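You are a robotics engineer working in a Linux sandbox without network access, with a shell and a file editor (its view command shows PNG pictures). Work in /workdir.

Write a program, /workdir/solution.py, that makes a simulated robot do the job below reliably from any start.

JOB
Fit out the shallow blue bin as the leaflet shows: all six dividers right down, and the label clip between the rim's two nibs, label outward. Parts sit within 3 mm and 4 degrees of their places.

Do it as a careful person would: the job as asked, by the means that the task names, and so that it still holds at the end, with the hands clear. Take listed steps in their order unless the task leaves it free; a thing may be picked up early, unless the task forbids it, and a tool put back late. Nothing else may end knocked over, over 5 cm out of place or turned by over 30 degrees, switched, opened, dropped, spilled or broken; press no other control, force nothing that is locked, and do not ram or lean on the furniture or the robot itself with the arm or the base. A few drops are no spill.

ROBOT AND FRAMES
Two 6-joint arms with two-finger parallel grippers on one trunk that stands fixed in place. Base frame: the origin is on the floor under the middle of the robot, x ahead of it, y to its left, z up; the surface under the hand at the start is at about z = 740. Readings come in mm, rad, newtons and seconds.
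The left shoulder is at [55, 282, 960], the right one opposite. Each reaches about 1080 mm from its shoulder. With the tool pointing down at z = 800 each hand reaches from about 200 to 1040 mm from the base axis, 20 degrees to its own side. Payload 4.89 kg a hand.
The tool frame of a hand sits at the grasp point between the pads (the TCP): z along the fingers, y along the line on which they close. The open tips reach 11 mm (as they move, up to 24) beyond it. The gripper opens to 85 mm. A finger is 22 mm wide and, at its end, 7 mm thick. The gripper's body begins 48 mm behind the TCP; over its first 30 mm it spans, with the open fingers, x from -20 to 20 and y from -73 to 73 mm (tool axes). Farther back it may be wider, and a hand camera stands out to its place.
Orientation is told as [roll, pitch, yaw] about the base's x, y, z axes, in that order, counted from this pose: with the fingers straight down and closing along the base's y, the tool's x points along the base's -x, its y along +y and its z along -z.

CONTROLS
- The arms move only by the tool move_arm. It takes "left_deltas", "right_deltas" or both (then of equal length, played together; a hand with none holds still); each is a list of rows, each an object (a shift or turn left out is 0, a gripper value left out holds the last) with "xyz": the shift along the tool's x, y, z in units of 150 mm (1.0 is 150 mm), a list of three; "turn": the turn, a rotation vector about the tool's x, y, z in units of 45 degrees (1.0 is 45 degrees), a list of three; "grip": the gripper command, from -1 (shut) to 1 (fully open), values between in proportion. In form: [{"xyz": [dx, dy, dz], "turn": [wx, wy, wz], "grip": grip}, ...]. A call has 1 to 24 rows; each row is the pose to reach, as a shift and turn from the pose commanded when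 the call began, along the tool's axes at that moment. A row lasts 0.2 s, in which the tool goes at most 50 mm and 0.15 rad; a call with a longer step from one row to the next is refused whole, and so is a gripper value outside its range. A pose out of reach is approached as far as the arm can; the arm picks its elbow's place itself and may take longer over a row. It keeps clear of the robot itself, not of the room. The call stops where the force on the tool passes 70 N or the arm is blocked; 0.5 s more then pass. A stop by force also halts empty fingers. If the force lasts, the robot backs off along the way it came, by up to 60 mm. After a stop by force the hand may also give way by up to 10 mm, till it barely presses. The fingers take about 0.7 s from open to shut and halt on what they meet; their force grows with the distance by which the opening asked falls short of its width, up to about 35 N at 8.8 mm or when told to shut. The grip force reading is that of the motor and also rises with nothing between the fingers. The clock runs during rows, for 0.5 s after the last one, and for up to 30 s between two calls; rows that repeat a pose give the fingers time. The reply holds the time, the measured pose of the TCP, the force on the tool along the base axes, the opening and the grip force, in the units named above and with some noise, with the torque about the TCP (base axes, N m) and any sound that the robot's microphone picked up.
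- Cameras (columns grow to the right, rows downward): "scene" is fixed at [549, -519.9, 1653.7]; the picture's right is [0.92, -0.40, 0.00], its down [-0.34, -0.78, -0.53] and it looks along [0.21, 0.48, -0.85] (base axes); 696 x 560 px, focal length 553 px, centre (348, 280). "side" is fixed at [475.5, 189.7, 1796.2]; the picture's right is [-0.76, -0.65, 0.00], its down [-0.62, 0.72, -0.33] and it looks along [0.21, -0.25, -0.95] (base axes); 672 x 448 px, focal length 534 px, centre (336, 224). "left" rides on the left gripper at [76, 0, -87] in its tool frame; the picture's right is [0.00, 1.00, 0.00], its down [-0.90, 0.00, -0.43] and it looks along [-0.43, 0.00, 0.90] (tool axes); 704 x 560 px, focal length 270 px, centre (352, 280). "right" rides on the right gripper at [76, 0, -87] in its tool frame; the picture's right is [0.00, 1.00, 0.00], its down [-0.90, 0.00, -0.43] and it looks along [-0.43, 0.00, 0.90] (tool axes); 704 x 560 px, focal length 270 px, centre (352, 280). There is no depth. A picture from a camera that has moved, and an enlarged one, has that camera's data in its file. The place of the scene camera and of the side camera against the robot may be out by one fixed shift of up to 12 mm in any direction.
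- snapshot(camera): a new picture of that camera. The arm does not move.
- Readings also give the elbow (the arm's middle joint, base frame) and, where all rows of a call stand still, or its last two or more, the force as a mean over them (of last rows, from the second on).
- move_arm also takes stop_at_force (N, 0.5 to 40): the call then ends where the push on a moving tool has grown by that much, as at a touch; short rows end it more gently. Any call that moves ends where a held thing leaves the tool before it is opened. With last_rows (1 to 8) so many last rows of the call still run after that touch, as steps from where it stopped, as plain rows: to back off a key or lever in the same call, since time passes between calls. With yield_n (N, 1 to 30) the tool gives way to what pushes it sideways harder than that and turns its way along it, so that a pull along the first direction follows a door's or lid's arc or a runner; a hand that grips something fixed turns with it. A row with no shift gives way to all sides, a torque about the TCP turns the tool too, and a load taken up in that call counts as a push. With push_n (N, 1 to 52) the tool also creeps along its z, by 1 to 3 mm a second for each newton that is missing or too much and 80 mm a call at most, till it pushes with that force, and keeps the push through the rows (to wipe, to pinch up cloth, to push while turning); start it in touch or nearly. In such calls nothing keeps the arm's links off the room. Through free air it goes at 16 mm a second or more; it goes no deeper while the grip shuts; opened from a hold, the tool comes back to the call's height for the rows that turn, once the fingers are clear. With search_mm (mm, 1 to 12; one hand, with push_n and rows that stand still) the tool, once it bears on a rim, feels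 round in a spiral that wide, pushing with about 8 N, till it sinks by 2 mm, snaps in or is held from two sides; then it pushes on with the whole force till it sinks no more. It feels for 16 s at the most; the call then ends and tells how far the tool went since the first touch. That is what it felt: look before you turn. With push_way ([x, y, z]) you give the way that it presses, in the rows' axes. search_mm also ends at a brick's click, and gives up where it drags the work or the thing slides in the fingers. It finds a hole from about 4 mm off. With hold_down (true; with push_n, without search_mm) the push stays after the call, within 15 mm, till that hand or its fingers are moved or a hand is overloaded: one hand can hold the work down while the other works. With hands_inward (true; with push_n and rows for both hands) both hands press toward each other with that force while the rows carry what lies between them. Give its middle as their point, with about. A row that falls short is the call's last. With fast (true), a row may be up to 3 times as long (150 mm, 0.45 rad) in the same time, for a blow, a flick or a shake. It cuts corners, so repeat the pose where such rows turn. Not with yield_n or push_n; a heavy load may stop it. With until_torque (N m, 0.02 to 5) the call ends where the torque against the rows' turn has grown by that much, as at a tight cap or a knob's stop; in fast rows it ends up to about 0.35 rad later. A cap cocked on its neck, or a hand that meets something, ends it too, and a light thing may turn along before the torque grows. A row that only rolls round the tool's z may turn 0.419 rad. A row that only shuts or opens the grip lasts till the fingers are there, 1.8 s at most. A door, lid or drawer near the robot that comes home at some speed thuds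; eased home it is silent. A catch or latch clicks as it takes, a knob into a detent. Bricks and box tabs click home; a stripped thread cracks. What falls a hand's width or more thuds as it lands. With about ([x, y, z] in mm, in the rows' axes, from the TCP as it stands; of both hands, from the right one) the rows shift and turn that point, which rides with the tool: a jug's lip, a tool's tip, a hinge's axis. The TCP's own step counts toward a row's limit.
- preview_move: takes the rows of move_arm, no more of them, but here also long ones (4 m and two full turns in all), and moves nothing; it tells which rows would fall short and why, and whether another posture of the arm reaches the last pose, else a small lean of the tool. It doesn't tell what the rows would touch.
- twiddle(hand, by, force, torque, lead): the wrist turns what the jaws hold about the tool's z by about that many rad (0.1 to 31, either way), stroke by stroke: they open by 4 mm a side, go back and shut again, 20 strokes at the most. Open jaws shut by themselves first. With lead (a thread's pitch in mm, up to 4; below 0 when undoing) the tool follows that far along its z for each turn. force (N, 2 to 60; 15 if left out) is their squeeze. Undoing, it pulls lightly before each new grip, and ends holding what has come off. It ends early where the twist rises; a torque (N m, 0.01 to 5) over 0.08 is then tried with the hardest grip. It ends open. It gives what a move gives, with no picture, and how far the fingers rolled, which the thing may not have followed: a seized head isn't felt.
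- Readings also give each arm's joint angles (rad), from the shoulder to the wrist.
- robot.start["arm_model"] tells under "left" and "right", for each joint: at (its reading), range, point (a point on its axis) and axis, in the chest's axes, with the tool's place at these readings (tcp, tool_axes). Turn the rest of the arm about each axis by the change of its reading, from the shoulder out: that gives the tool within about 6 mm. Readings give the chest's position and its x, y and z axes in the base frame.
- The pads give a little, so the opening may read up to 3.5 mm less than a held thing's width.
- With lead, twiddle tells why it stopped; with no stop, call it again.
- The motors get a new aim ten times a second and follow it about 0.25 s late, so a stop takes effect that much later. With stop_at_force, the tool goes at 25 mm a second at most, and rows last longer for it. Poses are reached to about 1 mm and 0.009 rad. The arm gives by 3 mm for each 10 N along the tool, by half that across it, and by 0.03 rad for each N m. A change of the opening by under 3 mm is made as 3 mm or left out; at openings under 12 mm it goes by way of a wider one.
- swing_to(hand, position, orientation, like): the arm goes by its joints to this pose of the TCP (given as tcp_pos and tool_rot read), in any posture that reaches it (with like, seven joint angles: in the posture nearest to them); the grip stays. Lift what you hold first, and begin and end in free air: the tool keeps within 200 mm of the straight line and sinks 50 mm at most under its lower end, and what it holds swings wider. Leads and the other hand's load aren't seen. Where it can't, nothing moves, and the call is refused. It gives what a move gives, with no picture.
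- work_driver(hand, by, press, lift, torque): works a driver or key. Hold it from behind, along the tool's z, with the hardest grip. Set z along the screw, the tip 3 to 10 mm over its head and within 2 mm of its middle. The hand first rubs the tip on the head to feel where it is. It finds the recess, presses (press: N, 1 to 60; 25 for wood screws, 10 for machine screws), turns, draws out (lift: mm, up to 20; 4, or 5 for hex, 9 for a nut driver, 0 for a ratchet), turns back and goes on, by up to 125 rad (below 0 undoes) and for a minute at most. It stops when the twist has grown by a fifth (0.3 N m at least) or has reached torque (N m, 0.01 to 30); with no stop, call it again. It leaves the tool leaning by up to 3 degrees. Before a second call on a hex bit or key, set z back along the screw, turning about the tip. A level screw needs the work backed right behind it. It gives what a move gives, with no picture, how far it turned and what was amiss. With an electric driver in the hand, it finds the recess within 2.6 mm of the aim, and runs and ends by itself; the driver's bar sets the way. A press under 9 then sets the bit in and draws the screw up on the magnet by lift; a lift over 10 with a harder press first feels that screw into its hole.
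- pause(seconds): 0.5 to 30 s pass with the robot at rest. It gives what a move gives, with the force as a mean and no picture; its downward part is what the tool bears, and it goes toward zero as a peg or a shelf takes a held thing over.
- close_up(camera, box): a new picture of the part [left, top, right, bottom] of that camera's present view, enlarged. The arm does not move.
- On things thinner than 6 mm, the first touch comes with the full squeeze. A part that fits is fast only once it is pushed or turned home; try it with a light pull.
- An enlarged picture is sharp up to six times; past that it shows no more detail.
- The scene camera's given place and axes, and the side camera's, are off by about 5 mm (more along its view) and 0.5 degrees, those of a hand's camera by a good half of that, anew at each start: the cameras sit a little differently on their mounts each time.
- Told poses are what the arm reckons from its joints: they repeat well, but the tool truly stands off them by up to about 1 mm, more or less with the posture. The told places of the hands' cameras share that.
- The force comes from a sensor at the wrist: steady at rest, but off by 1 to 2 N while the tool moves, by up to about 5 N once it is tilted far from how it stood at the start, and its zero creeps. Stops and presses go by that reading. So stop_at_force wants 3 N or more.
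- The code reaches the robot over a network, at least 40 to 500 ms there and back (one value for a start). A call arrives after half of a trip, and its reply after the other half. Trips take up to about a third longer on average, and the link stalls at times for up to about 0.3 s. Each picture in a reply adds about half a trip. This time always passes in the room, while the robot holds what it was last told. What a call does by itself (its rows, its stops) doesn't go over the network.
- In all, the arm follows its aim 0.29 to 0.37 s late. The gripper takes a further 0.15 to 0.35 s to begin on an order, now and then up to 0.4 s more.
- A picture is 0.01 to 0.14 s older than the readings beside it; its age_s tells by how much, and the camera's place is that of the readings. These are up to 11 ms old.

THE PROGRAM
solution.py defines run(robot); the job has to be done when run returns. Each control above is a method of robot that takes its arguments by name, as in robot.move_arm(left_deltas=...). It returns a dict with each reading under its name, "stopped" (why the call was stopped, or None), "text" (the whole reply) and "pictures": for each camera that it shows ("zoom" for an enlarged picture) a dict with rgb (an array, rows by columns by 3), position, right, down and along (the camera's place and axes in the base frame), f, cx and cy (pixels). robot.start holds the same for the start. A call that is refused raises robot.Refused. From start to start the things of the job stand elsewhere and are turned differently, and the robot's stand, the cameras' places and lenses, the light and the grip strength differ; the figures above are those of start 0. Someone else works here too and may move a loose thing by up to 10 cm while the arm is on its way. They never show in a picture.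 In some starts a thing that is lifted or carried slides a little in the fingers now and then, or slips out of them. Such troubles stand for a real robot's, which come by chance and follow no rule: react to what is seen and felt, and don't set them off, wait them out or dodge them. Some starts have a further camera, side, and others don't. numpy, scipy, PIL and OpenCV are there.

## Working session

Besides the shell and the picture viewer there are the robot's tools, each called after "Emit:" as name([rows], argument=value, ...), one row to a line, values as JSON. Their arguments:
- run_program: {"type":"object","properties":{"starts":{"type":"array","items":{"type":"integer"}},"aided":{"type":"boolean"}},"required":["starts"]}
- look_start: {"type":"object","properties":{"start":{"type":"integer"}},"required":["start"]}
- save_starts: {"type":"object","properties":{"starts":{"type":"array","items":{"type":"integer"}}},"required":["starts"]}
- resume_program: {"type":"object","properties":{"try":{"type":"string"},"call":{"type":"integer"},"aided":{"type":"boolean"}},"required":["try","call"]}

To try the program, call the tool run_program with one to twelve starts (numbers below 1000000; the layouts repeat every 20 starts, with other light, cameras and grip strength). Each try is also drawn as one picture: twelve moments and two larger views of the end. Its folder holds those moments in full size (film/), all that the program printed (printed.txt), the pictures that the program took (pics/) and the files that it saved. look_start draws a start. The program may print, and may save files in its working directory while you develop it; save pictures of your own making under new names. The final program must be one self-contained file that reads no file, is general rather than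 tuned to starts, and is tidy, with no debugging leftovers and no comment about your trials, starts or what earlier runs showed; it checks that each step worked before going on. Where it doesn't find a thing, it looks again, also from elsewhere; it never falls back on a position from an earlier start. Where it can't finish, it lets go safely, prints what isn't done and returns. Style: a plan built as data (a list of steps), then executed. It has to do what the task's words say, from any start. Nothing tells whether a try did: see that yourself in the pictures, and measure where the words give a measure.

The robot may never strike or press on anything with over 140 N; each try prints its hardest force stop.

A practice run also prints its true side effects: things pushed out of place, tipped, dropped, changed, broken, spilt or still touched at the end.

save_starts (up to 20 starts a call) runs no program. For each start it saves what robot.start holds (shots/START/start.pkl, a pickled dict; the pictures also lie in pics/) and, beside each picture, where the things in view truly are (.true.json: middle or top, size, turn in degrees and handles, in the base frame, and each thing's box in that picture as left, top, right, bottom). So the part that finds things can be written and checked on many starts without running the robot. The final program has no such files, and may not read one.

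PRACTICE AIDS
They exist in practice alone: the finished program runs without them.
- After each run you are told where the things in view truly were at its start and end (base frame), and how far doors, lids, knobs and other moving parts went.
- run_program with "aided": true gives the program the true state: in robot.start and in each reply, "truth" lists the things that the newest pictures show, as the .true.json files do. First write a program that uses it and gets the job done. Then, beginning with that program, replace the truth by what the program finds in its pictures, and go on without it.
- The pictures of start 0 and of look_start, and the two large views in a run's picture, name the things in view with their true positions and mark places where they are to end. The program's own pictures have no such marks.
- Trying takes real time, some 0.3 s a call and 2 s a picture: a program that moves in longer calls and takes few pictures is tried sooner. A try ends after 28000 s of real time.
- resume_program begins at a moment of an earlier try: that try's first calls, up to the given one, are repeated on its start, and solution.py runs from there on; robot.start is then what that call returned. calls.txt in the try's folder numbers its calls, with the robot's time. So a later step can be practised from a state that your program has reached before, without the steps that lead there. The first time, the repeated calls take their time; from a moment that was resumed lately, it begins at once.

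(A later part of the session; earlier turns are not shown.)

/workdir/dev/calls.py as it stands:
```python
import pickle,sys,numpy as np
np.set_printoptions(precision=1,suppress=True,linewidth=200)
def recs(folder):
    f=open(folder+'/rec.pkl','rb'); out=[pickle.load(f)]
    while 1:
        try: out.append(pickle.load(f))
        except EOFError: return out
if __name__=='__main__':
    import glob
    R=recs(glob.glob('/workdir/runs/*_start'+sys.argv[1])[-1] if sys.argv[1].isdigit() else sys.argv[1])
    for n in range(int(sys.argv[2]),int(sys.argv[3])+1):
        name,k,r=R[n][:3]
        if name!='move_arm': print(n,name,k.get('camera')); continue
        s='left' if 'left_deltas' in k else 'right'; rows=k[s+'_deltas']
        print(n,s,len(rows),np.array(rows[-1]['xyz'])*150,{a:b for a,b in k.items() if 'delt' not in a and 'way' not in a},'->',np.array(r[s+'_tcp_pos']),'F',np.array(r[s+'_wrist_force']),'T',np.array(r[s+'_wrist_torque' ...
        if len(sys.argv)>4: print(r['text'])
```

```bash
cd /workdir && cat src/g_finding.py src/i_plan.py
```

```text
# ---------------------------------------------------------------- finding things

IN_PINCH = np.array([20, 0.5, 20, 0.006, 0.3, 0.003])


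def find_bin(bench):
    """A first, rough place for the bin and the leaflet, from all cameras."""
    views = [bench.photograph(name) for name in bench.cameras]
    bench.bin = find_standing(BIN, views, [], 700 * X, 700, bench.rng, gate=10)
    bench.leaflet = bench.bin and find_standing(LEAFLET, views, [bench.bin], bench.bin.centre, 700, bench.rng, gate=10)
    if not bench.leaflet:
        for arm in bench.arms:
            arm.follow(arm.route([raised(arm.home, 100) @ pose(turn=bench.rng.uniform(-0.3, 0.3, 3))], 45))
        raise Trouble("the bin and the leaflet are not both in sight")


def calibrate(bench):
    """Learns from the bin, seen from several sides, how the hands' cameras truly sit; notes where the parts seem to be."""
    for arm in bench.arms:
        bench.cameras[arm.side].correction = np.eye(4)
    surveys = [bench.survey(arm, bench.bin.centre + 55 * Z) for arm in bench.arms]
    views = sum(surveys, [])
    bench.bin = find_standing(BIN, views, [], bench.bin.centre, 200, bench.rng, gate=4) or bench.bin
    adjust({bench.bin: ON_TABLE}, views, (10, 7, 5, 3, 2, 1.5, 1, 0.7, 0.7), calibrate=True)
    if min(judge(BIN, bench.bin.pose[None], [view])[1][0] for view in views) < 0.4:
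        raise Trouble("the pictures of the bin do not agree")
    face_nibs(bench, views)
    bench.bin_home = bench.bin.pose
    bench.leaflet = find_standing(LEAFLET, views, [bench.bin], bench.leaflet.centre, 130, bench.rng, gate=2) or bench.leaflet
    low, high = bench.bin.centre - (500, 700, 4), bench.bin.centre + (400, 700, 120)
    for shape in (LONG, SHORT):
        seen = [find_dividers(shape, bench.missing(shape), views, low, high, bench.things(), bench.rng) for views in surveys]
        if any(seen):
            bench.last_seen[shape] = Thing(shape, pose(np.median([part.centre for part in sum(seen, [])], 0)))


def face_nibs(bench, views):
    """Turns the bin's frame so that the nibs are on its -y wall."""
    hide(views, bench.things(bench.bin))
    ways = bench.bin.pose @ turned(Z, (0, np.pi))
    contrasts = np.array([nib_contrast(way, views) for way in ways])
    if not contrasts.max() > 1.5 * contrasts.min():
        raise Trouble("the nibs do not show")
    bench.bin.pose = ways[np.argmax(contrasts)]


def track_bin(bench, views):
    """Brings the bin's pose up to date, wherever it has been moved."""
    others = bench.things(bench.bin, *SEATS) + [arm.held for arm in bench.arms if arm.held]
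    hide(views, others)
    seen, outline, _ = search(BIN, scatter(bench.bin.pose[None], 100, ON_TABLE / 8, bench.rng), views, ON_TABLE, bench.rng, 2)
    if outline < 0.75:
        seen = find_standing(BIN, views, others, bench.bin.centre, 200, bench.rng, gate=2)
    if not seen:
        raise Lost(bench.bin, "does not show")
    turn = np.pi * (abs(wrap(yaw_of(seen.pose) - yaw_of(bench.bin.pose))) > np.pi / 2)
    bench.bin.pose = seen.pose @ turned(Z, turn)
    adjust({bench.bin: ON_TABLE}, views)


def look_at_bin(bench):
    views = bench.survey(bench.watchers(bench.bin.centre)[0], bench.bin.centre + 55 * Z)
    track_bin(bench, views)
    bench.last_seen.pop(BIN, None)
    return views


def likely_spots(bench, shape):
    """Places to look for a part, the likeliest first."""
    if shape in bench.last_seen:
        yield bench.last_seen[shape].centre
    if shape is CLIP:
        for arm in bench.arms:
            bench.park(arm)
        views = [bench.photograph(name) for name in bench.cameras]
        hide(views, [bench.leaflet, Thing(LEAFLET, bench.leaflet.pose @ pose(-20 * X))])
        yield from red_spots(views, bench.bin.centre - (500, 750, 0), bench.bin.centre + (400, 750, 110))[:1]
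    for shift in ((0, 300), (0, -300), (-60, 0), (-100, 500), (-100, -500), (150, 350), (150, -350), (-150, 200), (-150, -200)):
        yield bench.bin.centre + (*shift, 0)


def look_for_dividers(bench, shape, spot, views):
    low, high = spot - (280, 280, 34), spot + (280, 280, 120)
    bench.loose = [part for part in bench.loose if part.shape is not shape or length(part.centre - spot) > 160]
    bench.loose += find_dividers(shape, bench.missing(shape), views, low, high, bench.things(), bench.rng)
    if shape not in bench.racks and bench.parts(shape):
        rack = find_standing(RACKS[shape], views, bench.things(), spot, 220, bench.rng, gate=1.5)
        bench.racks.update({shape: rack} if rack else {})
    for part in bench.parts(shape):
        part.pose = at_rest(part, bench.things(part))


def look_for_clip(bench, arm, spot, views):
    hide(views, bench.things())
    spots = red_spots(views, spot - (350, 350, 30), spot + (350, 350, 80))
    spots = spots[bench.leaflet.gap(np.c_[spots, np.zeros(len(spots))][:, None]) > 0]
    close_ups = []
    for elevation in (55 * DEG, 75 * DEG) if len(spots) else ():
        bench.last_seen[CLIP] = Thing(CLIP, pose(spots[0]))
        close_ups += bench.survey(arm, spots[0], elevation=elevation, distance=240, radius=60)
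        hide(close_ups, bench.things())
        closer = red_spots(close_ups, spots[0] - 70, spots[0] + 70)
        clip = len(closer) and find_clip(closer[0], close_ups, bench.rng)
        if clip:
            bench.loose.append(Thing(CLIP, at_rest(clip, bench.things())))
            return


def find_parts(bench, shape, enough=None):
    """Looks, from one place after another, till so many parts of a shape are known; all of them if not told."""
    enough = len(bench.open_seats(shape)) if enough is None else enough
    tries = ((np.r_[spot[:2], TABLE + 30], arm) for rank, spot in enumerate(likely_spots(bench, shape))
             for arm in bench.watchers(spot)[:1 + (rank < 2)])
    for spot, arm in tries:
        with suppress(NoViewpoint):
            views = bench.survey(arm, spot)
            if length(spot - bench.bin.centre) < 300:
                track_bin(bench, views)
            if shape is CLIP:
                look_for_clip(bench, arm, spot, views)
            else:
                look_for_dividers(bench, shape, spot, views)
        if len(bench.parts(shape)) >= enough:
            break
    bench.last_seen.pop(shape, None)


def take_stock(bench, needed):
    """Looks for whatever has been lost from sight; one part of the needed shape has to turn up."""
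    if BIN in bench.last_seen:
        look_at_bin(bench)
    for shape in (LONG, SHORT, CLIP):
        if shape in bench.last_seen or (shape is needed and not bench.parts(shape)):
            find_parts(bench, shape, enough=int(shape is needed))
    if not bench.parts(needed):
        raise Trouble(f"no {needed.name} is to be found")


def still_there(bench, arm, part):
    view = bench.photograph(arm.side)
    view.hide_behind(bench.things(part))
    poses = scatter(part.pose[None], 150, (2, 2, 2, 0.03, 0.005, 0.005), bench.rng)
    return judge(part.shape, best_of(part.shape, poses, [view], 2, 1), [view], 2)[1][0] > 0.3


def shows_in_place(bench, seat, views):
    """Whether the top of a seated part covers the bin's blue where it should."""
    hide(views, bench.things(seat))
    points = carry(bench.bin.pose @ seat.places[0], grid(np.linspace(-0.85, 0.85, 24), [0], [1]) * seat.shape.boxes[0, 1])
    seen = []
    for view in views:
        pixels, depth = view.project(points)
        seen += list(view.at(view.classes, pixels[view.shows(pixels, depth)]))
    return sum(colour != BLUE for colour in seen) > 0.7 * len(seen)


def pads_of(arm):
    return arm.pose @ pose((tip_reach(arm.opening) - PAD_CENTRE) * Z)


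def has_pivoted(bench, arm, views):
    """Whether the held part has plainly turned between the pads, as it does when one end is caught."""
    hide(views, bench.things())
    angles = np.arange(-10, 10.1, 0.5) * DEG
    scores = judge(arm.held.shape, pads_of(arm) @ turned(Y, angles) @ inverse(pads_of(arm)) @ arm.held.pose, views, 1.5)[0]
    return scores.max() > scores[np.abs(angles) < 1.7 * DEG].max() + 5


def squared(held_at):
    """A pinched part's pose in the tool frame, with its faces flat on the pads."""
    normal = held_at[:3, 1] * np.sign(held_at[1, 1])
    flat = pose(held_at[:3, 3] * (1, 0, 1)) @ swing(normal, Y) @ pose(-held_at[:3, 3])
    return flat @ held_at


def see_held(bench, arm, views):
    """Finds how the part truly sits in the fingers."""
    part, pads, pinched = arm.held, pads_of(arm), abs(arm.held_at[1, 1]) > 0.95
    play = np.array([4, 0.3, 3, 0 if pinched else 0.08, 0.06, 0])
    slides = np.concatenate([scatter(pads[None], 300, scale * play, bench.rng) for scale in (1, 3, 6)])
    hide(views, bench.things())
    seen, outline, _ = search(part.shape, slides @ inverse(pads) @ arm.pose @ arm.held_at, views, LOOSE, bench.rng,
                              gate=1.2, lookalikes=False)
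    if outline < 0.35:
        raise Trouble(f"the {part.shape.name} does not show well in the hand")
    arm.held_at = inverse(arm.pose) @ seen.pose
    if pinched:
        arm.held_at = squared(arm.held_at)
    part.pose = arm.pose @ arm.held_at


def see_held_over_bin(bench, arm, views):
    """Measures the held part and the bin in the same pictures, so that errors of the cameras cancel."""
    see_held(bench, arm, views)
    hide(views, bench.things(bench.bin))
    adjust({bench.bin: ON_TABLE, arm.held: IN_PINCH}, views)
    if arm.held.shape is CLIP and label_lead(arm.held, views) < -0.5:
        arm.held.pose = arm.held.pose @ turned(Z, np.pi)
    arm.hold(arm.held)
# ---------------------------------------------------------------- the plan

def check_bin(bench):
    """Fits what an earlier check found missing, then looks whether every part shows in its place."""
    for seat in SEATS:
        if seat not in bench.filled:
            fit(bench, seat)
    views = look_at_bin(bench)
    for seat in SEATS:
        if not shows_in_place(bench, seat, views):
            bench.filled.remove(seat)
            raise Lost(Thing(seat.shape, bench.bin.pose @ seat.places[0]), "does not show in its place")


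def clear_hands(bench):
    for arm in bench.arms:
        if arm.held:
            put_down(bench, arm)
    for arm in sorted(bench.arms, key=lambda arm: length(arm.pose[:3, 3] - arm.home[:3, 3])):
        bench.park(arm)


@dataclass
class Step:
    aim: str
    action: object
    arguments: tuple = ()
    attempts: int = 3


PLAN = [
    Step("find the bin", find_bin, attempts=4),
    Step("measure the bin and find its nibs", calibrate, attempts=4),
    *(Step(f"find every {shape.name}", find_parts, (shape,)) for shape in (SHORT, LONG, CLIP)),
    *(Step(f"fit {seat.name}", fit, (seat,), attempts=12) for seat in SEATS),
    Step("put the bin back where it stood", put_bin_back),
    Step("check the fitted bin", check_bin, attempts=5),
]
LAST_STEP = Step("take the hands clear", clear_hands)


def carry_out(bench, step):
    """Tells whether the step worked within its attempts."""
    for _ in range(step.attempts):
        try:
            step.action(bench, *step.arguments)
            return True
        except (Trouble, bench.robot.Refused) as trouble:
            print(f"{step.aim}: {trouble}")
            if isinstance(trouble, Lost):
                bench.forget(trouble.thing)
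    return False


def run(robot):
    bench, to_do = Bench(robot), list(PLAN)
    while to_do and carry_out(bench, to_do[0]):
        to_do.pop(0)
    if not carry_out(bench, LAST_STEP):
        to_do.append(LAST_STEP)
    print("Not done: " + "; ".join(step.aim for step in to_do) if to_do else "The bin is fitted out.")
```

```bash
cd /workdir && cat src/h_handling.py
```

```text
# ---------------------------------------------------------------- choosing grasps

HANDOVER_COST = 2.5


def hover_height(seat):
    """How far over its seat a part is when it is at the height for carrying."""
    return CARRY_HEIGHT - seat.places[0, 2, 3] + seat.shape.boxes[0, 1, 2]


def can_seat(bench, arm, seat, place, grasp, spare):
    """Whether the arm, holding a part so, can take it down to that pose in the bin's frame."""
    tools = raised(bench.bin.pose @ place @ grasp.tool, np.array([0, 12, hover_height(seat)]))
    return (grasp.from_top and bench.workable(arm, tools, spare).all()
            and bench.room(arm.balls(tools, grasp.width + 12), *bench.parts_on_bin()).min() > spare / 2 - 0.5)


def seat_place(bench, arm, seat, grasp, spare=10):
    """The way round in which the arm can seat a part that it holds so, or None."""
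    places = sorted(seat.places, key=lambda place: (bench.bin.pose @ place @ grasp.tool)[0, 0])
    return next((place for place in places if can_seat(bench, arm, seat, place, grasp, spare)), None)


def present_grasp(arm):
    return Grasp(inverse(arm.held_at), arm.opening, round(arm.opening + 14))


def seating_grasps(bench, seat):
    """For each arm, the grasps with which it can seat the part; the best first."""
    grasps = sorted((grasp for grasp in grasps_of(seat.shape) if grasp.from_top and grasp.cost < 1.6 and abs(grasp.tool[0, 3]) < 75),
                    key=lambda grasp: grasp.cost)
    return {arm: [grasp for grasp in grasps if seat_place(bench, arm, seat, grasp) is not None] for arm in bench.arms}


def least_cost(arm, grasp, seating):
    return grasp.cost + (grasp.cost if grasp in seating[arm] else HANDOVER_COST)


def full_cost(arm, grasp, seating):
    """The cost of a grasp and of the handovers that it takes to get the part seated from there."""
    if grasp in seating[arm]:
        return 2 * grasp.cost
    onward = next((2 * other.cost for other in seating[arm.partner] if grasp.goes_with(other)), np.inf)
    return grasp.cost + HANDOVER_COST + min(onward, HANDOVER_COST + 2)


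def way_up(bench, part):
    """The direction in which a part comes free best, and the room that it has that way."""
    ways = unit(np.r_[[Z], grid((-0.5, 0, 0.5), (-0.5, 0, 0.5), [1])])
    steps = pose(ways[:, None] * np.array([8, 16, 26, 40, 60])[:, None]) @ part.pose
    rooms = np.minimum(bench.room(place_balls(steps, part.shape.balls), part, *bench.racks.values()).min(1), 2)
    return ways[np.argmax(rooms)], rooms.max()


def choose_pick(bench, seat, parts):
    """The part, the arm and the grasp that get the seat filled most simply, or None."""
    seating, grasps, options = seating_grasps(bench, seat), grasps_of(seat.shape), []
    for part, arm in product(parts, bench.arms):
        tools = part.pose @ np.array([grasp.tool for grasp in grasps])
        lift = CARRY_HEIGHT - headroom(part.balls)
        possible = bench.workable(arm, np.array([tools, raised(tools, lift), raised(backed(tools, APPROACH), lift / 2)])).all(0)
        extra = (1.5 * (2 - way_up(bench, part)[1]) + tools[:, 0, 0] / 20
                 + (length(part.centre - bench.bin.centre) + length(part.centre - arm.base)) / 2000)
        options += [(least_cost(arm, grasps[k], seating) + extra[k], extra[k], part, arm, grasps[k]) for k in np.nonzero(possible)[0]]
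    best, best_cost = None, np.inf
    for bound, extra, part, arm, grasp in sorted(options, key=lambda option: option[0]):
        if bound >= best_cost:
            break
        hand = place_balls(part.pose, grasp.sweep)
        if headroom(hand) < 0.2 or part.gap(hand) < 2:
            continue
        room = bench.room(np.r_[hand, arm.link_balls(part.pose @ grasp.tool)], part)
        tightness = max(0, 6 - room) / 4
        if room > 0.2 and bound + tightness < best_cost:
            cost = full_cost(arm, grasp, seating) + extra + tightness
            if cost < best_cost:
                best, best_cost = (part, arm, grasp), cost
    return best


# ---------------------------------------------------------------- picking up, handing over, putting down

def release(arm):
    arm.held = None
    arm.grip(min(FULLY_OPEN, arm.opening + 14))
    arm.move(backed(arm.aim, APPROACH), step=10)


def shut_on(arm, grasp):
    """Shuts the fingers, at first no farther than the grasp needs; tells whether they hold the thing."""
    for opening in sorted({max(0, grasp.width - 9), 0}, reverse=True):
        arm.grip(opening)
        if not grasp.holds(arm.opening):
            return False
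    return True


def take_hold(arm, thing, grasp):
    """From just short of a grasp: feels its way in and shuts the fingers."""
    tool = thing.pose @ grasp.tool
    shallow = headroom(place_balls(thing.pose, grasp.sweep)) < 3
    if arm.feel(backed(tool, -(grasp.advance + 4) * shallow), force=4):
        if (inverse(tool) @ arm.pose)[2, 3] < grasp.advance - 5:
            arm.move(backed(tool, APPROACH), step=10)
            raise Lost(thing, "is not free to be gripped")
        arm.move(backed(arm.aim, max(grasp.advance - 0.5, 1)), step=5)
    if not shut_on(arm, grasp):
        arm.grip(max(grasp.opening, arm.opening + 8))
        arm.move(backed(tool, APPROACH), step=10)
        raise Lost(thing, "did not come between the fingers")
    arm.held, arm.held_at = thing, inverse(grasp.tool)


def grasp_thing(bench, thing, arm, grasp):
    """Goes to a thing, looks whether it is still there, and grips it."""
    ready = backed(thing.pose @ grasp.tool, APPROACH)
    bench.make_way(arm, ready)
    try:
        bench.travel(arm, ready, grasp.opening)
    except Trouble as trouble:
        raise Lost(thing, f"was not reached: {trouble}") from trouble
    if not still_there(bench, arm, thing):
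        raise Lost(thing, "is not where it was seen")
    take_hold(arm, thing, grasp)


def drag_clear(bench, part):
    """Draws a part, under the shut fingertips, to where there is more room to grip it."""
    half = part.shape.boxes[0, 1]
    height = (half / np.maximum(np.abs(part.pose[2, :3]), 1e-3)).min() + tip_reach(0)
    touches = carry(raised(part.pose, height), np.outer((0, -0.4, 0.4), half * X))
    touches = (pose(touches)[:, None] @ turned(Z, yaw_of(part.pose) + np.arange(8) * np.pi / 4) @ FINGERS_DOWN).reshape(-1, 4, 4)
    shifts = carry(turned(Z, yaw_of(part.pose) + np.arange(0, 360, 15) * DEG), np.outer(np.arange(25, 201, 25), X)).reshape(-1, 3)
    astride = pose(shifts) @ upright(*part.centre[:2], TABLE + tip_reach(FULLY_OPEN), yaw_of(part.pose)) @ FINGERS_DOWN
    rooms = bench.room(place_balls(astride, hand_balls(FULLY_OPEN)), part)
    merits = 60 * (rooms > 0) + np.minimum(rooms, 10) - length(shifts) / 8 + np.minimum(bench.inside(part.centre + shifts), 0)
    for shift in shifts[np.argsort(-merits)]:
        steps = pose(np.outer(np.linspace(0, 1, int(length(shift) / 10) + 2), shift))
        rooms = bench.room(place_balls(steps @ part.pose, part.shape.balls), part)
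        for touch, arm in product(touches, bench.arms) if rooms.min() > min(rooms[0], 0) - 2 else ():
            tools = steps @ touch
            if (bench.workable(arm, np.r_[tools, raised(tools, SAFE_HEIGHT)]).all()
                    and bench.room(arm.balls(tools, 0), part).min() > 3):
                bench.make_way(arm, tools[0])
                bench.make_way(arm, tools[-1])
                bench.travel(arm, raised(touch, 20), 0)
                arm.feel(raised(touch, -6), force=4)
                arm.follow(steps @ arm.aim, push_n=5)
                arm.move(raised(arm.aim, 30), step=10)
                return


def meeting_poses(bench, giver, grasp):
    """Poses of the held part in which the other hand can take it with that grasp; the best first."""
    taker, part, given = giver.partner, giver.held, inverse(giver.held_at)
    level = swing(unit(given[:3, 2] + grasp.tool[:3, 2]), -Z)
    together = np.r_[grasp.sweep, part.shape.balls, place_balls(given, hand_balls(round(giver.opening)))]
    spots = grid(np.arange(-200, 101, 60), np.arange(-360, 361, 60), [0]) + bench.bin.centre
    spots = spots[bench.inside(spots) > 30]
    spots[:, 2] = SAFE_HEIGHT + 3 - headroom(place_balls(level, together))
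    poses = np.concatenate([[part.pose], (pose(spots)[:, None] @ turned(Z, np.arange(0, 360, 20) * DEG) @ level).reshape(-1, 4, 4)])
    for arm, tool in ((giver, given), (taker, grasp.tool)):
        poses = poses[bench.workable(arm, poses @ tool) & bench.workable(arm, poses @ backed(tool, APPROACH))]
    if not len(poses):
        return
    beside_bin = (np.abs(carry(inverse(bench.bin.pose), poses[:, :3, 3])[:, :2]) - (150, 100)).max(1)
    change = inverse(part.pose) @ poses
    effort = length(change[:, :3, 3]) / 400 + length(turn_of(change)) / 4
    for frame in poses[np.argsort(np.where(effort < 1e-3, -10, effort - np.clip(beside_bin, 0, 100) / 80))][:150]:
        arms = giver.balls(frame @ given), taker.balls(frame @ grasp.tool, grasp.opening)
        links = giver.link_balls(frame @ given), taker.link_balls(frame @ grasp.tool)
        everything = np.r_[place_balls(frame, together), links[0], links[1]]
        if (min(ball_gap(arms[0], links[1]), ball_gap(arms[1], links[0])) > 30 and bench.room(everything) > 15
                and headroom(everything) > SAFE_HEIGHT - 25):
            yield frame


def choose_handover(bench, giver, seat):
    """The other hand's best grasp on the held part, and the part's pose for it."""
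    taker, seating = giver.partner, seating_grasps(bench, seat)
    given = present_grasp(giver)
    best, best_cost = None, np.inf
    for grasp in sorted(grasps_of(seat.shape), key=lambda grasp: least_cost(taker, grasp, seating)):
        if least_cost(taker, grasp, seating) >= best_cost:
            break
        if given.goes_with(grasp) and Thing(seat.shape, np.eye(4)).gap(grasp.sweep) > 2:
            cost = full_cost(taker, grasp, seating)
            frame = next(meeting_poses(bench, giver, grasp), None) if cost < best_cost else None
            if frame is not None:
                best, best_cost = (grasp, frame), cost
    return best


def take_over(giver, taker, grasp):
    """From just short of a grasp on what the other hand holds: grips it, and has that hand let go."""
    part = giver.held
    if taker.feel(part.pose @ grasp.tool, force=4) or not shut_on(taker, grasp):
        taker.grip(grasp.opening)
        taker.move(backed(taker.aim, APPROACH), step=10)
        raise Trouble(f"the {taker.side} hand did not get hold of the {part.shape.name}")
    taker.held, taker.held_at = part, inverse(grasp.tool)
    release(giver)


def hand_over(bench, giver, seat):
    """Passes the held part to the other hand, in a grasp that is nearer to seating it."""
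    taker, part = giver.partner, giver.held
    for seen in (False, True, True):
        choice = choose_handover(bench, giver, seat)
        if not choice:
            break
        grasp, frame = choice
        if seen and np.allclose(frame, part.pose):
            bench.travel(taker, backed(part.pose @ grasp.tool, APPROACH), grasp.opening)
            see_held(bench, giver, views + [bench.photograph(taker.side)])
            return take_over(giver, taker, grasp)
        bench.park(taker)
        bench.travel(giver, frame @ inverse(giver.held_at))
        azimuth = heading_of(giver.pose[:3, 2] - (frame @ grasp.tool)[:3, 2])
        radius = length(part.shape.boxes[0, 1]) + 35
        views = [bench.look(taker, part.centre, azimuth + turn, radius, elevation=45 * DEG, distance=280) for turn in (-0.9, 0.9)]
        views.append(bench.photograph(giver.side))
        see_held(bench, giver, views)
    put_down(bench, giver)
    raise Lost(part, "could not be handed over")


def put_down(bench, arm):
    """Sets the held part down where the table is free."""
    shifts = grid(np.arange(-300, 301, 30), np.arange(-450, 451, 30), [0])
    low = raised(arm.aim, -headroom(arm.loaded_balls(arm.aim)))
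    tools = pose(shifts) @ low
    merit = (np.minimum(bench.room(arm.loaded_balls(raised(tools, 3))), 50) - length(shifts) / 30
             + np.minimum(bench.inside((tools @ arm.held_at)[:, :3, 3]), 120) / 2)
    merit -= 1e3 * ~(bench.workable(arm, tools) & bench.workable(arm, raised(tools, SAFE_HEIGHT)))
    goal = tools[np.argmax(merit)]
    bench.make_way(arm, goal)
    bench.travel(arm, arm.lifted(goal))
    arm.feel(raised(goal, -3), force=4)
    release(arm)


# ---------------------------------------------------------------- sliding the bin

def slide_bin(bench, goals):
    """Slides the bin by its rim to the first of the poses that it has a clear way to; tells whether there was one."""
    shell = BIN.balls[(np.abs(BIN.balls[:, :2]) > (146, 96)).any(1)]
    for goal in goals:
        path = np.concatenate([[bench.bin.pose], straight(bench.bin.pose, goal, 12)])
        rooms = bench.room(place_balls(path, shell), bench.bin, *SEATS)
        if rooms.min() < min(6, rooms[0] - 0.5) or rooms[-1] < 6:
            continue
        for grasp, arm in product(sorted(grasps_of(BIN), key=lambda grasp: grasp.cost), bench.arms):
            tools = path @ grasp.tool
            if (bench.workable(arm, np.r_[tools, backed(tools, APPROACH + 10)]).all()
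                    and bench.room(place_balls(path, grasp.sweep), bench.bin, *SEATS).min() > 6):
                bench.make_way(arm, tools[-1])
                grasp_thing(bench, bench.bin, arm, grasp)
                try:
                    arm.follow(straight(path[0], goal, 6) @ inverse(path[0]) @ arm.aim, stop_at_force=20)
                finally:
                    bench.bin.pose = upright(*bench.bin.centre[:2], TABLE, yaw_of(bench.bin.pose))
                    release(arm)
                look_at_bin(bench)
                return True
    return False


def bring_bin_within_reach(bench, seat):
    """Slides the bin if that is simpler than filling the open seats of this kind where it stands."""
    fetcher = bench.nearest_arm(np.mean([part.centre for part in bench.parts(seat.shape)], 0))
    grasps = [grasp for grasp in grasps_of(seat.shape) if grasp.from_top and abs(grasp.tool[0, 3]) < 9 and grasp.cost < 0.45]
    changes = grid(np.arange(-135, 61, 15), np.arange(-90, 91, 15), np.arange(-48, 49, 12) * DEG)
    goals = pose(changes * (1, 1, 0)) @ bench.bin.pose @ turned(Z, changes[:, 2])
    costs = length(changes[:, :2]) / 80 + np.abs(changes[:, 2]) + 1.5 * changes.any(1)
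    costs += out_of_place(bench, goals)
    costs += 1e3 * (bench.inside(carry(goals, np.array(rectangle(150, 100, 0)))).min(1) < -45)
    for each in bench.open_seats(seat.shape):
        tools = goals[:, None] @ each.places[0] @ np.array([grasp.tool for grasp in grasps])
        costs += np.min([np.where(arm.reaches(tools, 16) & arm.reaches(raised(tools, hover_height(each)), 16),
                                  [2 * grasp.cost + (arm is not fetcher) * (HANDOVER_COST + 1) for grasp in grasps], 20).min(1)
                         for arm in bench.arms], 0)
    better = costs < costs[~changes.any(1)]
    slide_bin(bench, goals[better][np.argsort(costs[better])])


def out_of_place(bench, poses):
    shift = inverse(bench.bin_home) @ poses
    return (length(shift[..., :2, 3]) > 43) | (np.abs(yaw_of(shift)) > 26 * DEG)


def put_bin_back(bench):
    if BIN in bench.last_seen:
        look_at_bin(bench)
    if out_of_place(bench, bench.bin.pose):
        changes = grid(np.arange(-24, 25, 12), np.arange(-24, 25, 12), np.arange(-20, 21, 10) * DEG)
        changes = changes[np.argsort(length(changes * (1, 1, 100)))]
        if not slide_bin(bench, bench.bin_home @ upright(*changes[:, :2].T, 0, changes[:, 2])):
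            raise Trouble("the bin has no clear way back")


# ---------------------------------------------------------------- seating a part

def miss_of(part, frame):
    """How far the part's corners are, at most, from where they would be in a pose: along its x, y and z."""
    corners = grid(*part.shape.boxes[0].T)
    return np.abs(carry(inverse(frame) @ part.pose, corners) - corners).max(0)


def line_up(bench, arm, seat, place):
    """Brings the held part over its seat by sight, and lowers it by feel till it has entered."""
    part, watcher = arm.held, arm.partner
    high = hover_height(seat)
    at_rim = high - (CARRY_HEIGHT - RIM_HEIGHT)
    low, entered = at_rim + 9, at_rim - 15

    def tool_at(height):
        return raised(bench.bin.pose @ place @ inverse(arm.held_at), height)

    def middle():
        return (bench.bin.centre + (bench.bin.pose @ place)[:3, 3]) / 2 + 65 * Z

    def look():
        views = [bench.photograph(watcher.side, middle(), 170), bench.photograph(arm.side)]
        track_bin(bench, views)
        return views

    bench.make_way(arm, tool_at(high))
    bench.travel(arm, tool_at(high))
    sides = yaw_of(part.pose) + np.array([-125, -55, 55, 125]) * DEG + bench.rng.uniform(-0.2, 0.2)
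    azimuth = sides[np.argmax(np.cos(sides - heading_of(watcher.base - part.centre) + watcher.sign * 0.6))]
    bench.turn_to(watcher, middle(), azimuth, 42 * DEG, 340)
    for height in (high, low, low, low):
        see_held_over_bin(bench, arm, look())
        if not can_seat(bench, arm, seat, place, present_grasp(arm), spare=0):
            raise Trouble(f"the {part.shape.name} cannot be seated as it is held")
        miss = miss_of(part, raised(bench.bin.pose @ place, height)).max()
        if miss > 15:
            bench.travel(arm, tool_at(high))
        arm.settle(tool_at(low))
        if height == low and miss < 3:
            break
    stopped = arm.feel(tool_at(entered), force=4)
    caught = has_pivoted(bench, arm, look()) or (stopped and part.shape is not CLIP)
    if caught or miss_of(part, bench.bin.pose @ place)[:2].max() > 3.5:
        arm.move(raised(arm.aim, tool_at(low)[2, 3] - arm.aim[2, 3]), step=5)
        raise Trouble(f"the {part.shape.name} did not enter its place")


def push_home(bench, arm, seat, place):
    """Pushes the held part down, and lets go if it has gone the whole way."""
    def proud():
        return arm.held.centre[2] - (bench.bin.pose @ place)[2, 3]

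    arm.feel(raised(arm.aim, -proud() - 4), force=7)
    arm.press_down(seat.push)
    if proud() > 2.6:
        arm.move(raised(arm.aim, hover_height(seat) - proud()), step=5)
        raise Trouble(f"the {seat.shape.name} did not go right down")
    bench.filled.append(seat)
    release(arm)


def fit(bench, seat):
    """Gets a part into its seat from wherever it is."""
    if not bench.holder:
        take_stock(bench, seat.shape)
        bring_bin_within_reach(bench, seat)
        parts = [part for part in bench.parts_on_bin() if part.shape is seat.shape] or bench.parts(seat.shape)
        choice = choose_pick(bench, seat, parts)
        if not choice:
            drag_clear(bench, parts[0])
            raise Lost(parts[0], "lay where no hand could grip it")
        part, arm, grasp = choice
        way = way_up(bench, part)[0]
        grasp_thing(bench, part, arm, grasp)
        bench.loose.remove(part)
        for place in seat.places:
            if (miss_of(part, bench.bin.pose @ place) < (3, 3, 12)).all():
                return push_home(bench, arm, seat, place)
        arm.move(pose(30 * way) @ arm.aim, step=8)
    for _ in range(4):
        arm = bench.holder
        place = seat_place(bench, arm, seat, present_grasp(arm), spare=2)
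        if place is not None:
            line_up(bench, arm, seat, place)
            return push_home(bench, arm, seat, place)
        hand_over(bench, arm, seat)
    raise Trouble(f"no hand got a grip with which to seat the {seat.shape.name}")
```

```bash
cd /workdir && d=$(ls -d runs/*_start112 | tail -1); echo $d; ls $d $d/film; python dev/calls.py 112 236 248 | cut -c1-250
```

```text
runs/015_start112
runs/015_start112:
calls.txt
film
film.png
log.txt
pics
printed.txt
rec.pkl
solution.py

runs/015_start112/film:
00_0s.png
01_74s.png
02_169s.png
03_338s.png
04_636s.png
05_830s.png
06_1105s.png
07_1388s.png
08_1767s.png
09_1982s.png
10_2224s.png
11_2462s.png
236 close_up left
237 left 10 [16.   0.3 35.1] {} -> [785.2 493.  865.9] F [ 0.5  0.7 -0.5] T [-11.   7.   3.] o 37.3 
238 left 11 [ 0.1  0.  51.7] {'stop_at_force': 5} -> [785.1 493.4 814.6] F [0.6 0.8 0.5] T [-11.   7.   3.] o 37.3 
239 snapshot left
240 left 10 [ 0.1 -0.3 45.4] {'stop_at_force': 4} -> [785.  492.8 769.2] F [0.2 0.6 0.4] T [-10.   0.   3.] o 37.3 
241 left 3 [ 0. -0. -0.] {} -> [785.  492.8 769.3] F [0.4 0.7 0.6] T [-10.   4.   3.] o 17.2 
242 left 3 [-0.  0.  0.] {} -> [785.  492.8 769.3] F [0.6 0.4 0.4] T [-6.  6.  3.] o 17.2 
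243 left 4 [ -0.1   0.  -30. ] {} -> [785.4 493.2 799.4] F [ 0.2  0.9 -0.6] T [-13.   0.   1.] o 17.2 
244 right 24 [-394.   383.2 -246.2] {} -> [ 467.  -421.1 1014.3] F [0.3 0.4 0.2] T [-7.  5.  0.] o 16.8 
245 right 4 [ 19.4 -15.8  -6.5] {} -> [ 449.5 -438.9 1021.1] F [ 0.2  0.4 -0.3] T [-4.  3.  1.] o 16.8 
246 left 21 [-330.2 -256.9  -89.7] {} -> [774.7 268.6 889.3] F [ 0.8  0.6 -0.3] T [-10.  12.   1.] o 0.0 STOP
247 left 24 [ -48.6   -5.1 -104.7] {} -> [785.8 220.  993.1] F [ 1.   1.9 -0.5] T [-27.  11.   4.] o 85.1 
248 left 3 [-0.  0.  0.] {} -> [785.6 220.  993.5] F [ 0.9  2.  -0.8] T [-27.   9.   5.] o 85.1 
```

View /workdir/runs/015_start112/film.png

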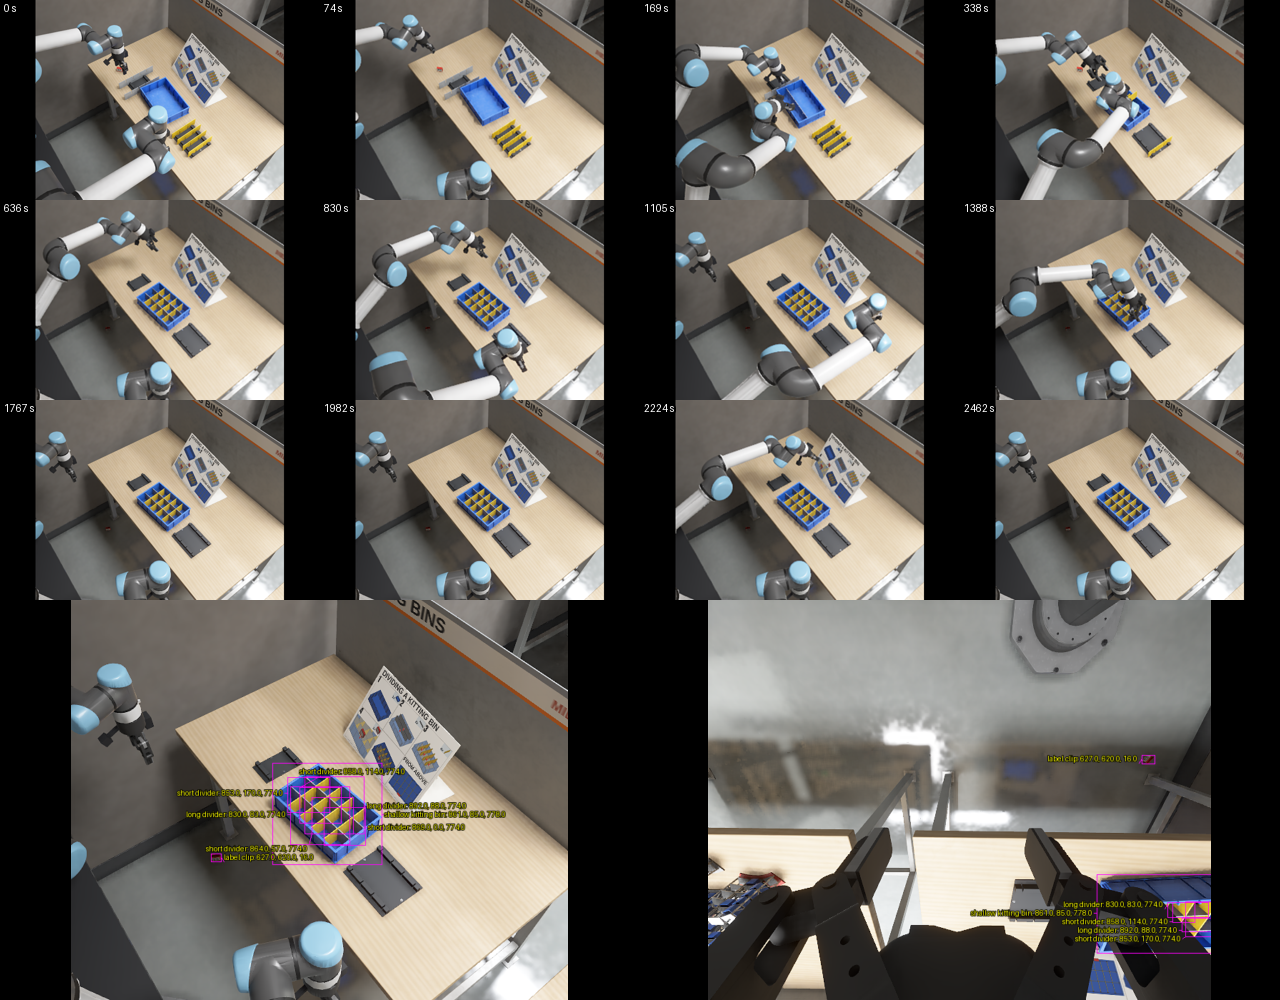

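```bash
cd /workdir && cat src/f_bench.py src/c_arm.py
```

```text
# ---------------------------------------------------------------- the bench: what is where, and safe ways about it

class Bench:
    def __init__(self, robot):
        self.robot, self.rng = robot, np.random.default_rng(0)
        self.arms = left, right = Arm(robot, "left"), Arm(robot, "right")
        left.partner, right.partner = right, left
        self.cameras = {name: Camera(picture, {"left": left, "right": right}.get(name))
                        for name, picture in robot.start["pictures"].items()}
        self.bin = self.bin_home = self.leaflet = None
        self.racks = {}
        self.loose = []
        self.filled = []
        self.last_seen = {}  # by shape: a lost part as it was last known

    @property
    def holder(self):
        return next((arm for arm in self.arms if arm.held), None)

    def things(self, *but):
        fitted = [Thing(seat.shape, self.bin.pose @ seat.places[0]) for seat in self.filled if seat not in but]
        return [thing for thing in (self.bin, self.leaflet, *self.racks.values(), *self.loose, *fitted)
                if thing and thing not in but]

    def parts(self, shape):
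        return [part for part in self.loose if part.shape is shape]

    def parts_on_bin(self):
        return [part for part in self.loose
                if (np.abs(carry(inverse(self.bin.pose), part.balls[:, :3])[:, :2]) < (146, 96)).all(1).any()]

    def open_seats(self, shape):
        return [seat for seat in SEATS if seat.shape is shape and seat not in self.filled]

    def missing(self, shape):
        return len(self.open_seats(shape)) - len(self.parts(shape))

    def forget(self, thing):
        self.loose = [part for part in self.loose if part is not thing]
        self.last_seen[thing.shape] = thing

    def nearest_arm(self, place):
        return min(self.arms, key=lambda arm: length(place - arm.base))

    def watchers(self, place):
        """The arms, the one that sees a place best first."""
        return sorted(self.arms, key=lambda arm: length(place - arm.base) + 1500 * max(0, self.cameras[arm.side].glare - 0.1))

    def room(self, balls, *but):
        return np.min([np.full(balls.shape[:-2], 1e3)] + [thing.gap(balls) for thing in self.things(*but)], 0)

    def inside(self, points):
        """How far points lie within the stretch of table that the things stand on."""
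        feet = np.concatenate([thing.balls[:, :2] for thing in self.things()]).astype(np.float32)
        corners = cv2.convexHull(feet)[:, 0]
        inward = unit(np.roll(corners, -1, 0) - corners) @ [[0, 1], [-1, 0]]
        return (points[..., :2] @ inward.T - dot(corners, inward)).min(-1)

    def workable(self, arm, tools, spare=10):
        """Whether the arm reaches the poses without its wrist swinging out sideways beyond the work."""
        joints, reached = arm.posture(tools, spare)
        outermost = max(arm.sign * thing.centre[1] for thing in self.things() + list(self.last_seen.values()))
        return reached & (arm.sign * joints[..., 0, 1] < max(520, outermost + 30))

    def way_to(self, arm, goal, opening, sidesteps=0):
        """Stations of a clear way to a pose, or None; so many first steps at random may be tried."""
        partner = arm.partner.loaded_balls(arm.partner.pose)
        openers = [[]] + [[pose(self.rng.normal(0, 2 * k, 3)) @ backed(arm.aim, 70)] for k in range(sidesteps)]
        heights = (LOW_HEIGHT, 80, CARRY_HEIGHT, 190, 300) if arm.held else (SAFE_HEIGHT, 190, 300)
        for opener, detour, height in product(openers, ([], [arm.home]), heights):
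            stations = [*opener, arm.lifted([arm.aim, *opener][-1], height), *detour, arm.lifted(goal, max(height, SAFE_HEIGHT)), goal]
            path = arm.route(stations, 15)
            if arm.reaches(path, -4).all():
                tools = np.concatenate([[arm.aim], path])
                balls = arm.loaded_balls(tools, opening)
                gaps = [(self.room(balls), 12), (ball_gap(balls, partner), 35)]
                if arm.held:
                    sunk = place_balls(raised(tools @ arm.held_at, -SAG), arm.held.shape.balls)
                    gaps.append((self.room(sunk, *self.racks.values()), 12))
                if all(gap.min() >= min(need, gap[0] - 2, gap[-1] - 2) for gap, need in gaps):
                    return stations
        return None

    def travel(self, arm, goal, opening=None):
        stations = self.way_to(arm, goal, opening)
        if not stations and goal is not arm.home:
            self.park(arm.partner)
        stations = stations or self.way_to(arm, goal, opening, sidesteps=50)
        if not stations:
            raise Trouble(f"the {arm.side} hand has no clear way")
        above = arm.lifted(goal)
        if arm.follow(arm.route(stations[:-1] + [above], 30 if arm.held else 45), opening, rest=2) or (
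                above[2, 3] > goal[2, 3] + 0.5 and arm.feel(goal)):
            raise Trouble(f"the {arm.side} hand met something on its way")

    def park(self, arm):
        if not arm.held and length(arm.pose[:3, 3] - arm.home[:3, 3]) > 20:
            self.travel(arm, arm.home)

    def make_way(self, arm, goal):
        """Sends the other arm home if it is near to where this one is going."""
        if ball_gap(arm.loaded_balls(np.array([goal, arm.lifted(goal)])), arm.partner.balls(arm.partner.pose)).min() < 50:
            self.park(arm.partner)

    def view(self, name, picture):
        return View(self.cameras[name], picture, np.concatenate([arm.balls(arm.pose) for arm in self.arms]))

    def photograph(self, name, target=None, radius=None):
        if radius is None:
            return self.view(name, self.robot.snapshot(camera=name)["pictures"][name])
        return self.view(name, self.robot.close_up(camera=name, box=self.cameras[name].box_around(target, radius))["pictures"]["zoom"])

    def turn_to(self, arm, target, azimuth, elevation=62 * DEG, distance=320):
        """Turns a hand's camera to a place, from as near to that direction and distance as it has room and a clear sight."""
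        options = grid(azimuth + np.arange(0, 360, 15) * DEG, np.array([32, 42, 52, 62, 72, 82]) * DEG, (1, 1.2, 1.45))
        bearings = turned(Z, options[:, 0]) @ turned(Y, -options[:, 1])
        eyes = target + bearings[:, :3, 0] * distance * options[:, 2:]
        tools = (upright(*eyes.T, options[:, 0] + np.pi) @ turned(Y, options[:, 1] - 80 * DEG) @ FINGERS_DOWN
                 @ pose(-self.cameras[arm.side].mount[:3, 3]))
        costs = length(bearings[:, :3, 0] - (turned(Z, azimuth) @ turned(Y, -elevation))[:3, 0]) + options[:, 2] / 2
        partner = arm.partner.balls(arm.partner.pose)
        sight = target + np.linspace(0.1, 1, 19)[:, None] * (eyes - target)[:, None]
        sight = np.concatenate([sight, np.zeros(sight.shape[:-1] + (1,))], -1)
        costs += (ball_gap(sight[:, 3:], partner) < 15) + (self.room(sight, *self.loose) < 4)
        possible = self.workable(arm, tools)
        for tool in tools[possible][np.argsort(costs[possible])]:
            balls = arm.balls(tool, FULLY_OPEN)
            if (headroom(balls) > SAFE_HEIGHT and self.room(balls) > 25
                    and ball_gap(balls, arm.partner.loaded_balls(arm.partner.pose)) > 60 and self.way_to(arm, tool, FULLY_OPEN)):
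                self.travel(arm, tool, FULLY_OPEN)
                return
        raise NoViewpoint(f"the {arm.side} hand finds no place to look from")

    def look(self, arm, target, azimuth, radius=None, **options):
        self.turn_to(arm, target, azimuth, **options)
        return self.photograph(arm.side, target, radius)

    def survey(self, arm, target, **options):
        """Pictures of a place from three sides."""
        if length(arm.partner.pose[:2, 3] - target[:2]) < 500:
            self.park(arm.partner)
        middle = np.pi + self.rng.uniform(-0.4, 0.4)
        return [self.look(arm, target, middle + arm.sign * turn * DEG, **options) for turn in (80, 0, -80)]
# ---------------------------------------------------------------- arms

FULLY_OPEN = 85
LOW_HEIGHT = 40  # over the table: clear of the racks
SAFE_HEIGHT = 102  # clear of everything but the leaflet
CARRY_HEIGHT = 122  # clear even if the load sinks in the fingers
SAG = 35  # by how much it may sink
GIVE = 0.45  # mm by which the hand stays behind its aim for each N
TOOL_LENGTH = 242
UPPER_ARM, FOREARM, WRIST_ASIDE, WRIST_AHEAD = 425, 392, 134, 100


def tip_reach(opening):
    """How far the fingertips stand beyond the TCP."""
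    return np.sqrt(57.15 ** 2 - (opening / 2 - 5.1) ** 2) - 32.8


@lru_cache(maxsize=None)
def hand_balls(opening):
    """The hand as balls (x, y, z, radius) in the tool frame."""
    half, tip = opening / 2, tip_reach(opening)
    finger = [(x, half + 3.5, tip - z, 3.5) for x in (-7.5, 0, 7.5) for z in np.arange(3.5, 38, 6.2)]
    finger += [(0, half + 6.5, tip - z, 6.5) for z in (12, 20, 28, 36)]
    for x, share in product((-1, 1), np.linspace(0, 1, 4)):
        finger.append((7 * x, half + 25 + share * (35 - half), tip - 50 - share * 44, 9))
        finger.append((10 * x, half + 9 + share * (4 - half), tip - 46 - share * (tip + 22), 8))
    body = [(0, 0, -68, 20), (0, 22, -82, 20), (0, -22, -82, 20), (22, 0, -112, 16),
            (80, 0, -100, 22), (52, 0, -115, 13), (-38, 0, -102, 24)]
    body += [(0, 0, z, 41) for z in (-130, -160, -190)]
    return np.array(finger + [(x, -y, z, r) for x, y, z, r in finger] + body, float)


def place_balls(frames, balls):
    centres = carry(frames, balls[:, :3])
    return np.concatenate([centres, np.broadcast_to(balls[:, 3:], centres.shape[:-1] + (1,))], -1)


def headroom(balls):
    return (balls[..., 2] - balls[..., 3]).min(-1) - TABLE


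def ball_gap(a, b):
    """The least distance between two sets of balls; the first may be a stack of sets."""
    squares = dot(a[..., :3], a[..., :3])[..., None] + dot(b[:, :3], b[:, :3]) - 2 * a[..., :3] @ b[:, :3].T
    return (np.sqrt(np.maximum(squares, 0)) - a[..., 3:] - b[:, 3]).min((-1, -2))


class Arm:
    """One arm: what it can reach, the room it takes, and its moves."""

    def __init__(self, robot, side):
        self.robot, self.side = robot, side
        self.sign = 1 if side == "left" else -1
        self.base = np.add(robot.start["chest position"], robot.start["arm_model"][side]["point"][0])
        self.home = pose((450, 440 * self.sign, TABLE + 280)) @ FINGERS_DOWN
        self.partner = self.held = self.held_at = None
        self.read(robot.start)
        self.aim = self.pose

    def read(self, reply):
        turn = Rotation.from_euler("xyz", reply[f"{self.side}_tool_rot"]).as_rotvec()
        self.pose = pose(reply[f"{self.side}_tcp_pos"], turn) @ FINGERS_DOWN
        self.force = np.array(reply.get(f"{self.side}_mean force", reply[f"{self.side}_wrist_force"]))
        self.opening = reply[f"{self.side}_opening"]
        if self.held:
            self.held.pose = self.pose @ self.held_at

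    def hold(self, thing):
        self.held, self.held_at = thing, inverse(self.pose) @ thing.pose

    def posture(self, tools, spare=0):
        """For tool poses: the joints' places from the wrist to the shoulder, and whether the arm gets there."""
        axis = tools[..., :3, 2]
        wrist = tools[..., :3, 3] - TOOL_LENGTH * axis
        out = wrist - self.base
        heading = heading_of(out) + self.sign * np.arcsin(WRIST_ASIDE / np.maximum(length(out[..., :2]), WRIST_ASIDE))
        across = np.stack([-np.sin(heading), np.cos(heading), 0 * heading], -1)
        ahead = unit(np.cross(axis, across))
        middle = wrist - WRIST_AHEAD * ahead
        forearm_end = middle + self.sign * WRIST_ASIDE * across
        span, chord = length(forearm_end - self.base), unit(forearm_end - self.base)
        along = (span ** 2 + UPPER_ARM ** 2 - FOREARM ** 2) / (2 * span)
        rise = np.sqrt(np.maximum(UPPER_ARM ** 2 - along ** 2, 0))
        elbow = self.base + along[..., None] * chord + rise[..., None] * np.cross(chord, across)
        inward = -self.sign * WRIST_ASIDE * across
        reached = ((span < UPPER_ARM + FOREARM - 7 - spare) & (span > 300) & (np.abs(dot(axis, across)) < 0.93)
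                   & (dot(tools[..., :3, 0], ahead) < np.cos(12 * DEG)) & (axis[..., 2] < -0.2))
        return np.stack([wrist, middle, forearm_end, elbow, elbow + inward, self.base + inward], -2), reached

    def reaches(self, tools, spare=0):
        return self.posture(tools, spare)[1]

    def link_balls(self, tools):
        joints = self.posture(tools)[0]
        balls = []
        for link, (count, radius) in enumerate(((2, 62), (2, 62), (7, 55), (2, 75), (6, 65))):
            for share in np.arange(count) / count:
                centre = (1 - share) * joints[..., link, :] + share * joints[..., link + 1, :]
                balls.append(np.concatenate([centre, np.full(centre.shape[:-1] + (1,), radius)], -1))
        return np.stack(balls, -2)

    def balls(self, tools, opening=None):
        hand = hand_balls(round(self.opening if opening is None else opening))
        return np.concatenate([place_balls(tools, hand), self.link_balls(tools)], -2)

    def loaded_balls(self, tools, opening=None):
        if not self.held:
            return self.balls(tools, opening)
        return np.concatenate([self.balls(tools), place_balls(tools @ self.held_at, self.held.shape.balls)], -2)

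    def lifted(self, tool, height=SAFE_HEIGHT):
        """The pose raised, if need be, till the hand and its load are that high over the table."""
        return raised(tool, max(0, height - headroom(self.loaded_balls(tool, 20))))

    def between(self, start, goal, shares):
        """Poses on the line from start to goal, spinning the way round that the wrist allows."""
        ends = []
        for tool in (start, goal):
            lean = swing(-Z, tool[:3, 2])
            joints = self.posture(tool)[0]
            ahead = lean[:3, :3].T @ (joints[0] - joints[1])
            heading = heading_of(ahead)
            spin = heading + wrap(yaw_of(inverse(lean) @ tool @ FINGERS_DOWN) - heading)
            ends.append(np.r_[tool[:3, 3], turn_of(lean), spin])
        mix = ends[0] + np.outer(shares, ends[1] - ends[0])
        return pose(mix[:, :3], mix[:, 3:6]) @ turned(Z, mix[:, 6]) @ FINGERS_DOWN

    def route(self, stations, step):
        """One pose a row from the present aim through the stations."""
        legs = []
        for start, goal in zip([self.aim] + list(stations), stations):
            probe = self.between(start, goal, np.linspace(0, 1, 9))
            angle = 8 * length(turn_of(inverse(probe[:-1]) @ probe[1:])).max()
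            count = int(max(length(goal[:3, 3] - start[:3, 3]) / step, angle / 0.135)) + 1
            legs.append(self.between(start, goal, np.arange(1, count + 1) / count))
        return np.concatenate(legs)

    def follow(self, path, opening=None, rest=0, **options):
        """Moves through the poses; tells whether something stopped the hand."""
        path = list(path) + [path[-1]] * rest
        for first in range(0, len(path), 24):
            changes = inverse(self.aim) @ np.array(path[first:first + 24])
            rows = [{"xyz": (c[:3, 3] / 150).tolist(), "turn": (turn_of(c) / (45 * DEG)).tolist()} for c in changes]
            if opening is not None:
                rows[0]["grip"] = float(2 * opening / FULLY_OPEN - 1)
            reply = self.robot.move_arm(**{f"{self.side}_deltas": rows}, **options)
            self.read(reply)
            self.partner.read(reply)
            self.aim = self.pose if reply["stopped"] or first + 24 >= len(path) else self.aim @ changes[-1]
            for arm in (self, self.partner):
                if arm.held and (arm.opening < 1 or "left the tool" in reply["text"]):
                    thing, arm.held = arm.held, None
                    raise Lost(thing, "slipped out of the fingers")
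            if reply["stopped"]:
                return True
        return False

    def move(self, goal, step=30, **options):
        return self.follow(straight(self.aim, goal, step), **options)

    def feel(self, goal, force=5):
        """Creeps toward a pose; tells whether the hand met something on the way."""
        return self.move(goal, step=5, stop_at_force=force)

    def settle(self, goal):
        """Goes to a pose close by in free air, and takes out what the arm falls short of it."""
        for _ in range(2):
            self.move(goal, step=15, rest=2)
            miss = inverse(goal) @ self.pose
            if length(miss[:3, 3]) < 0.8 and length(turn_of(miss)) < 0.004:
                break

    def press_down(self, force):
        """Pushes downward with that force, then eases off."""
        self.follow([self.aim] * 8, push_n=force, push_way=(-self.aim[2, :3]).tolist())
        self.move(raised(self.aim, GIVE * force), step=5, rest=1)

    def grip(self, opening):
        self.follow([self.aim], opening, rest=2)
```

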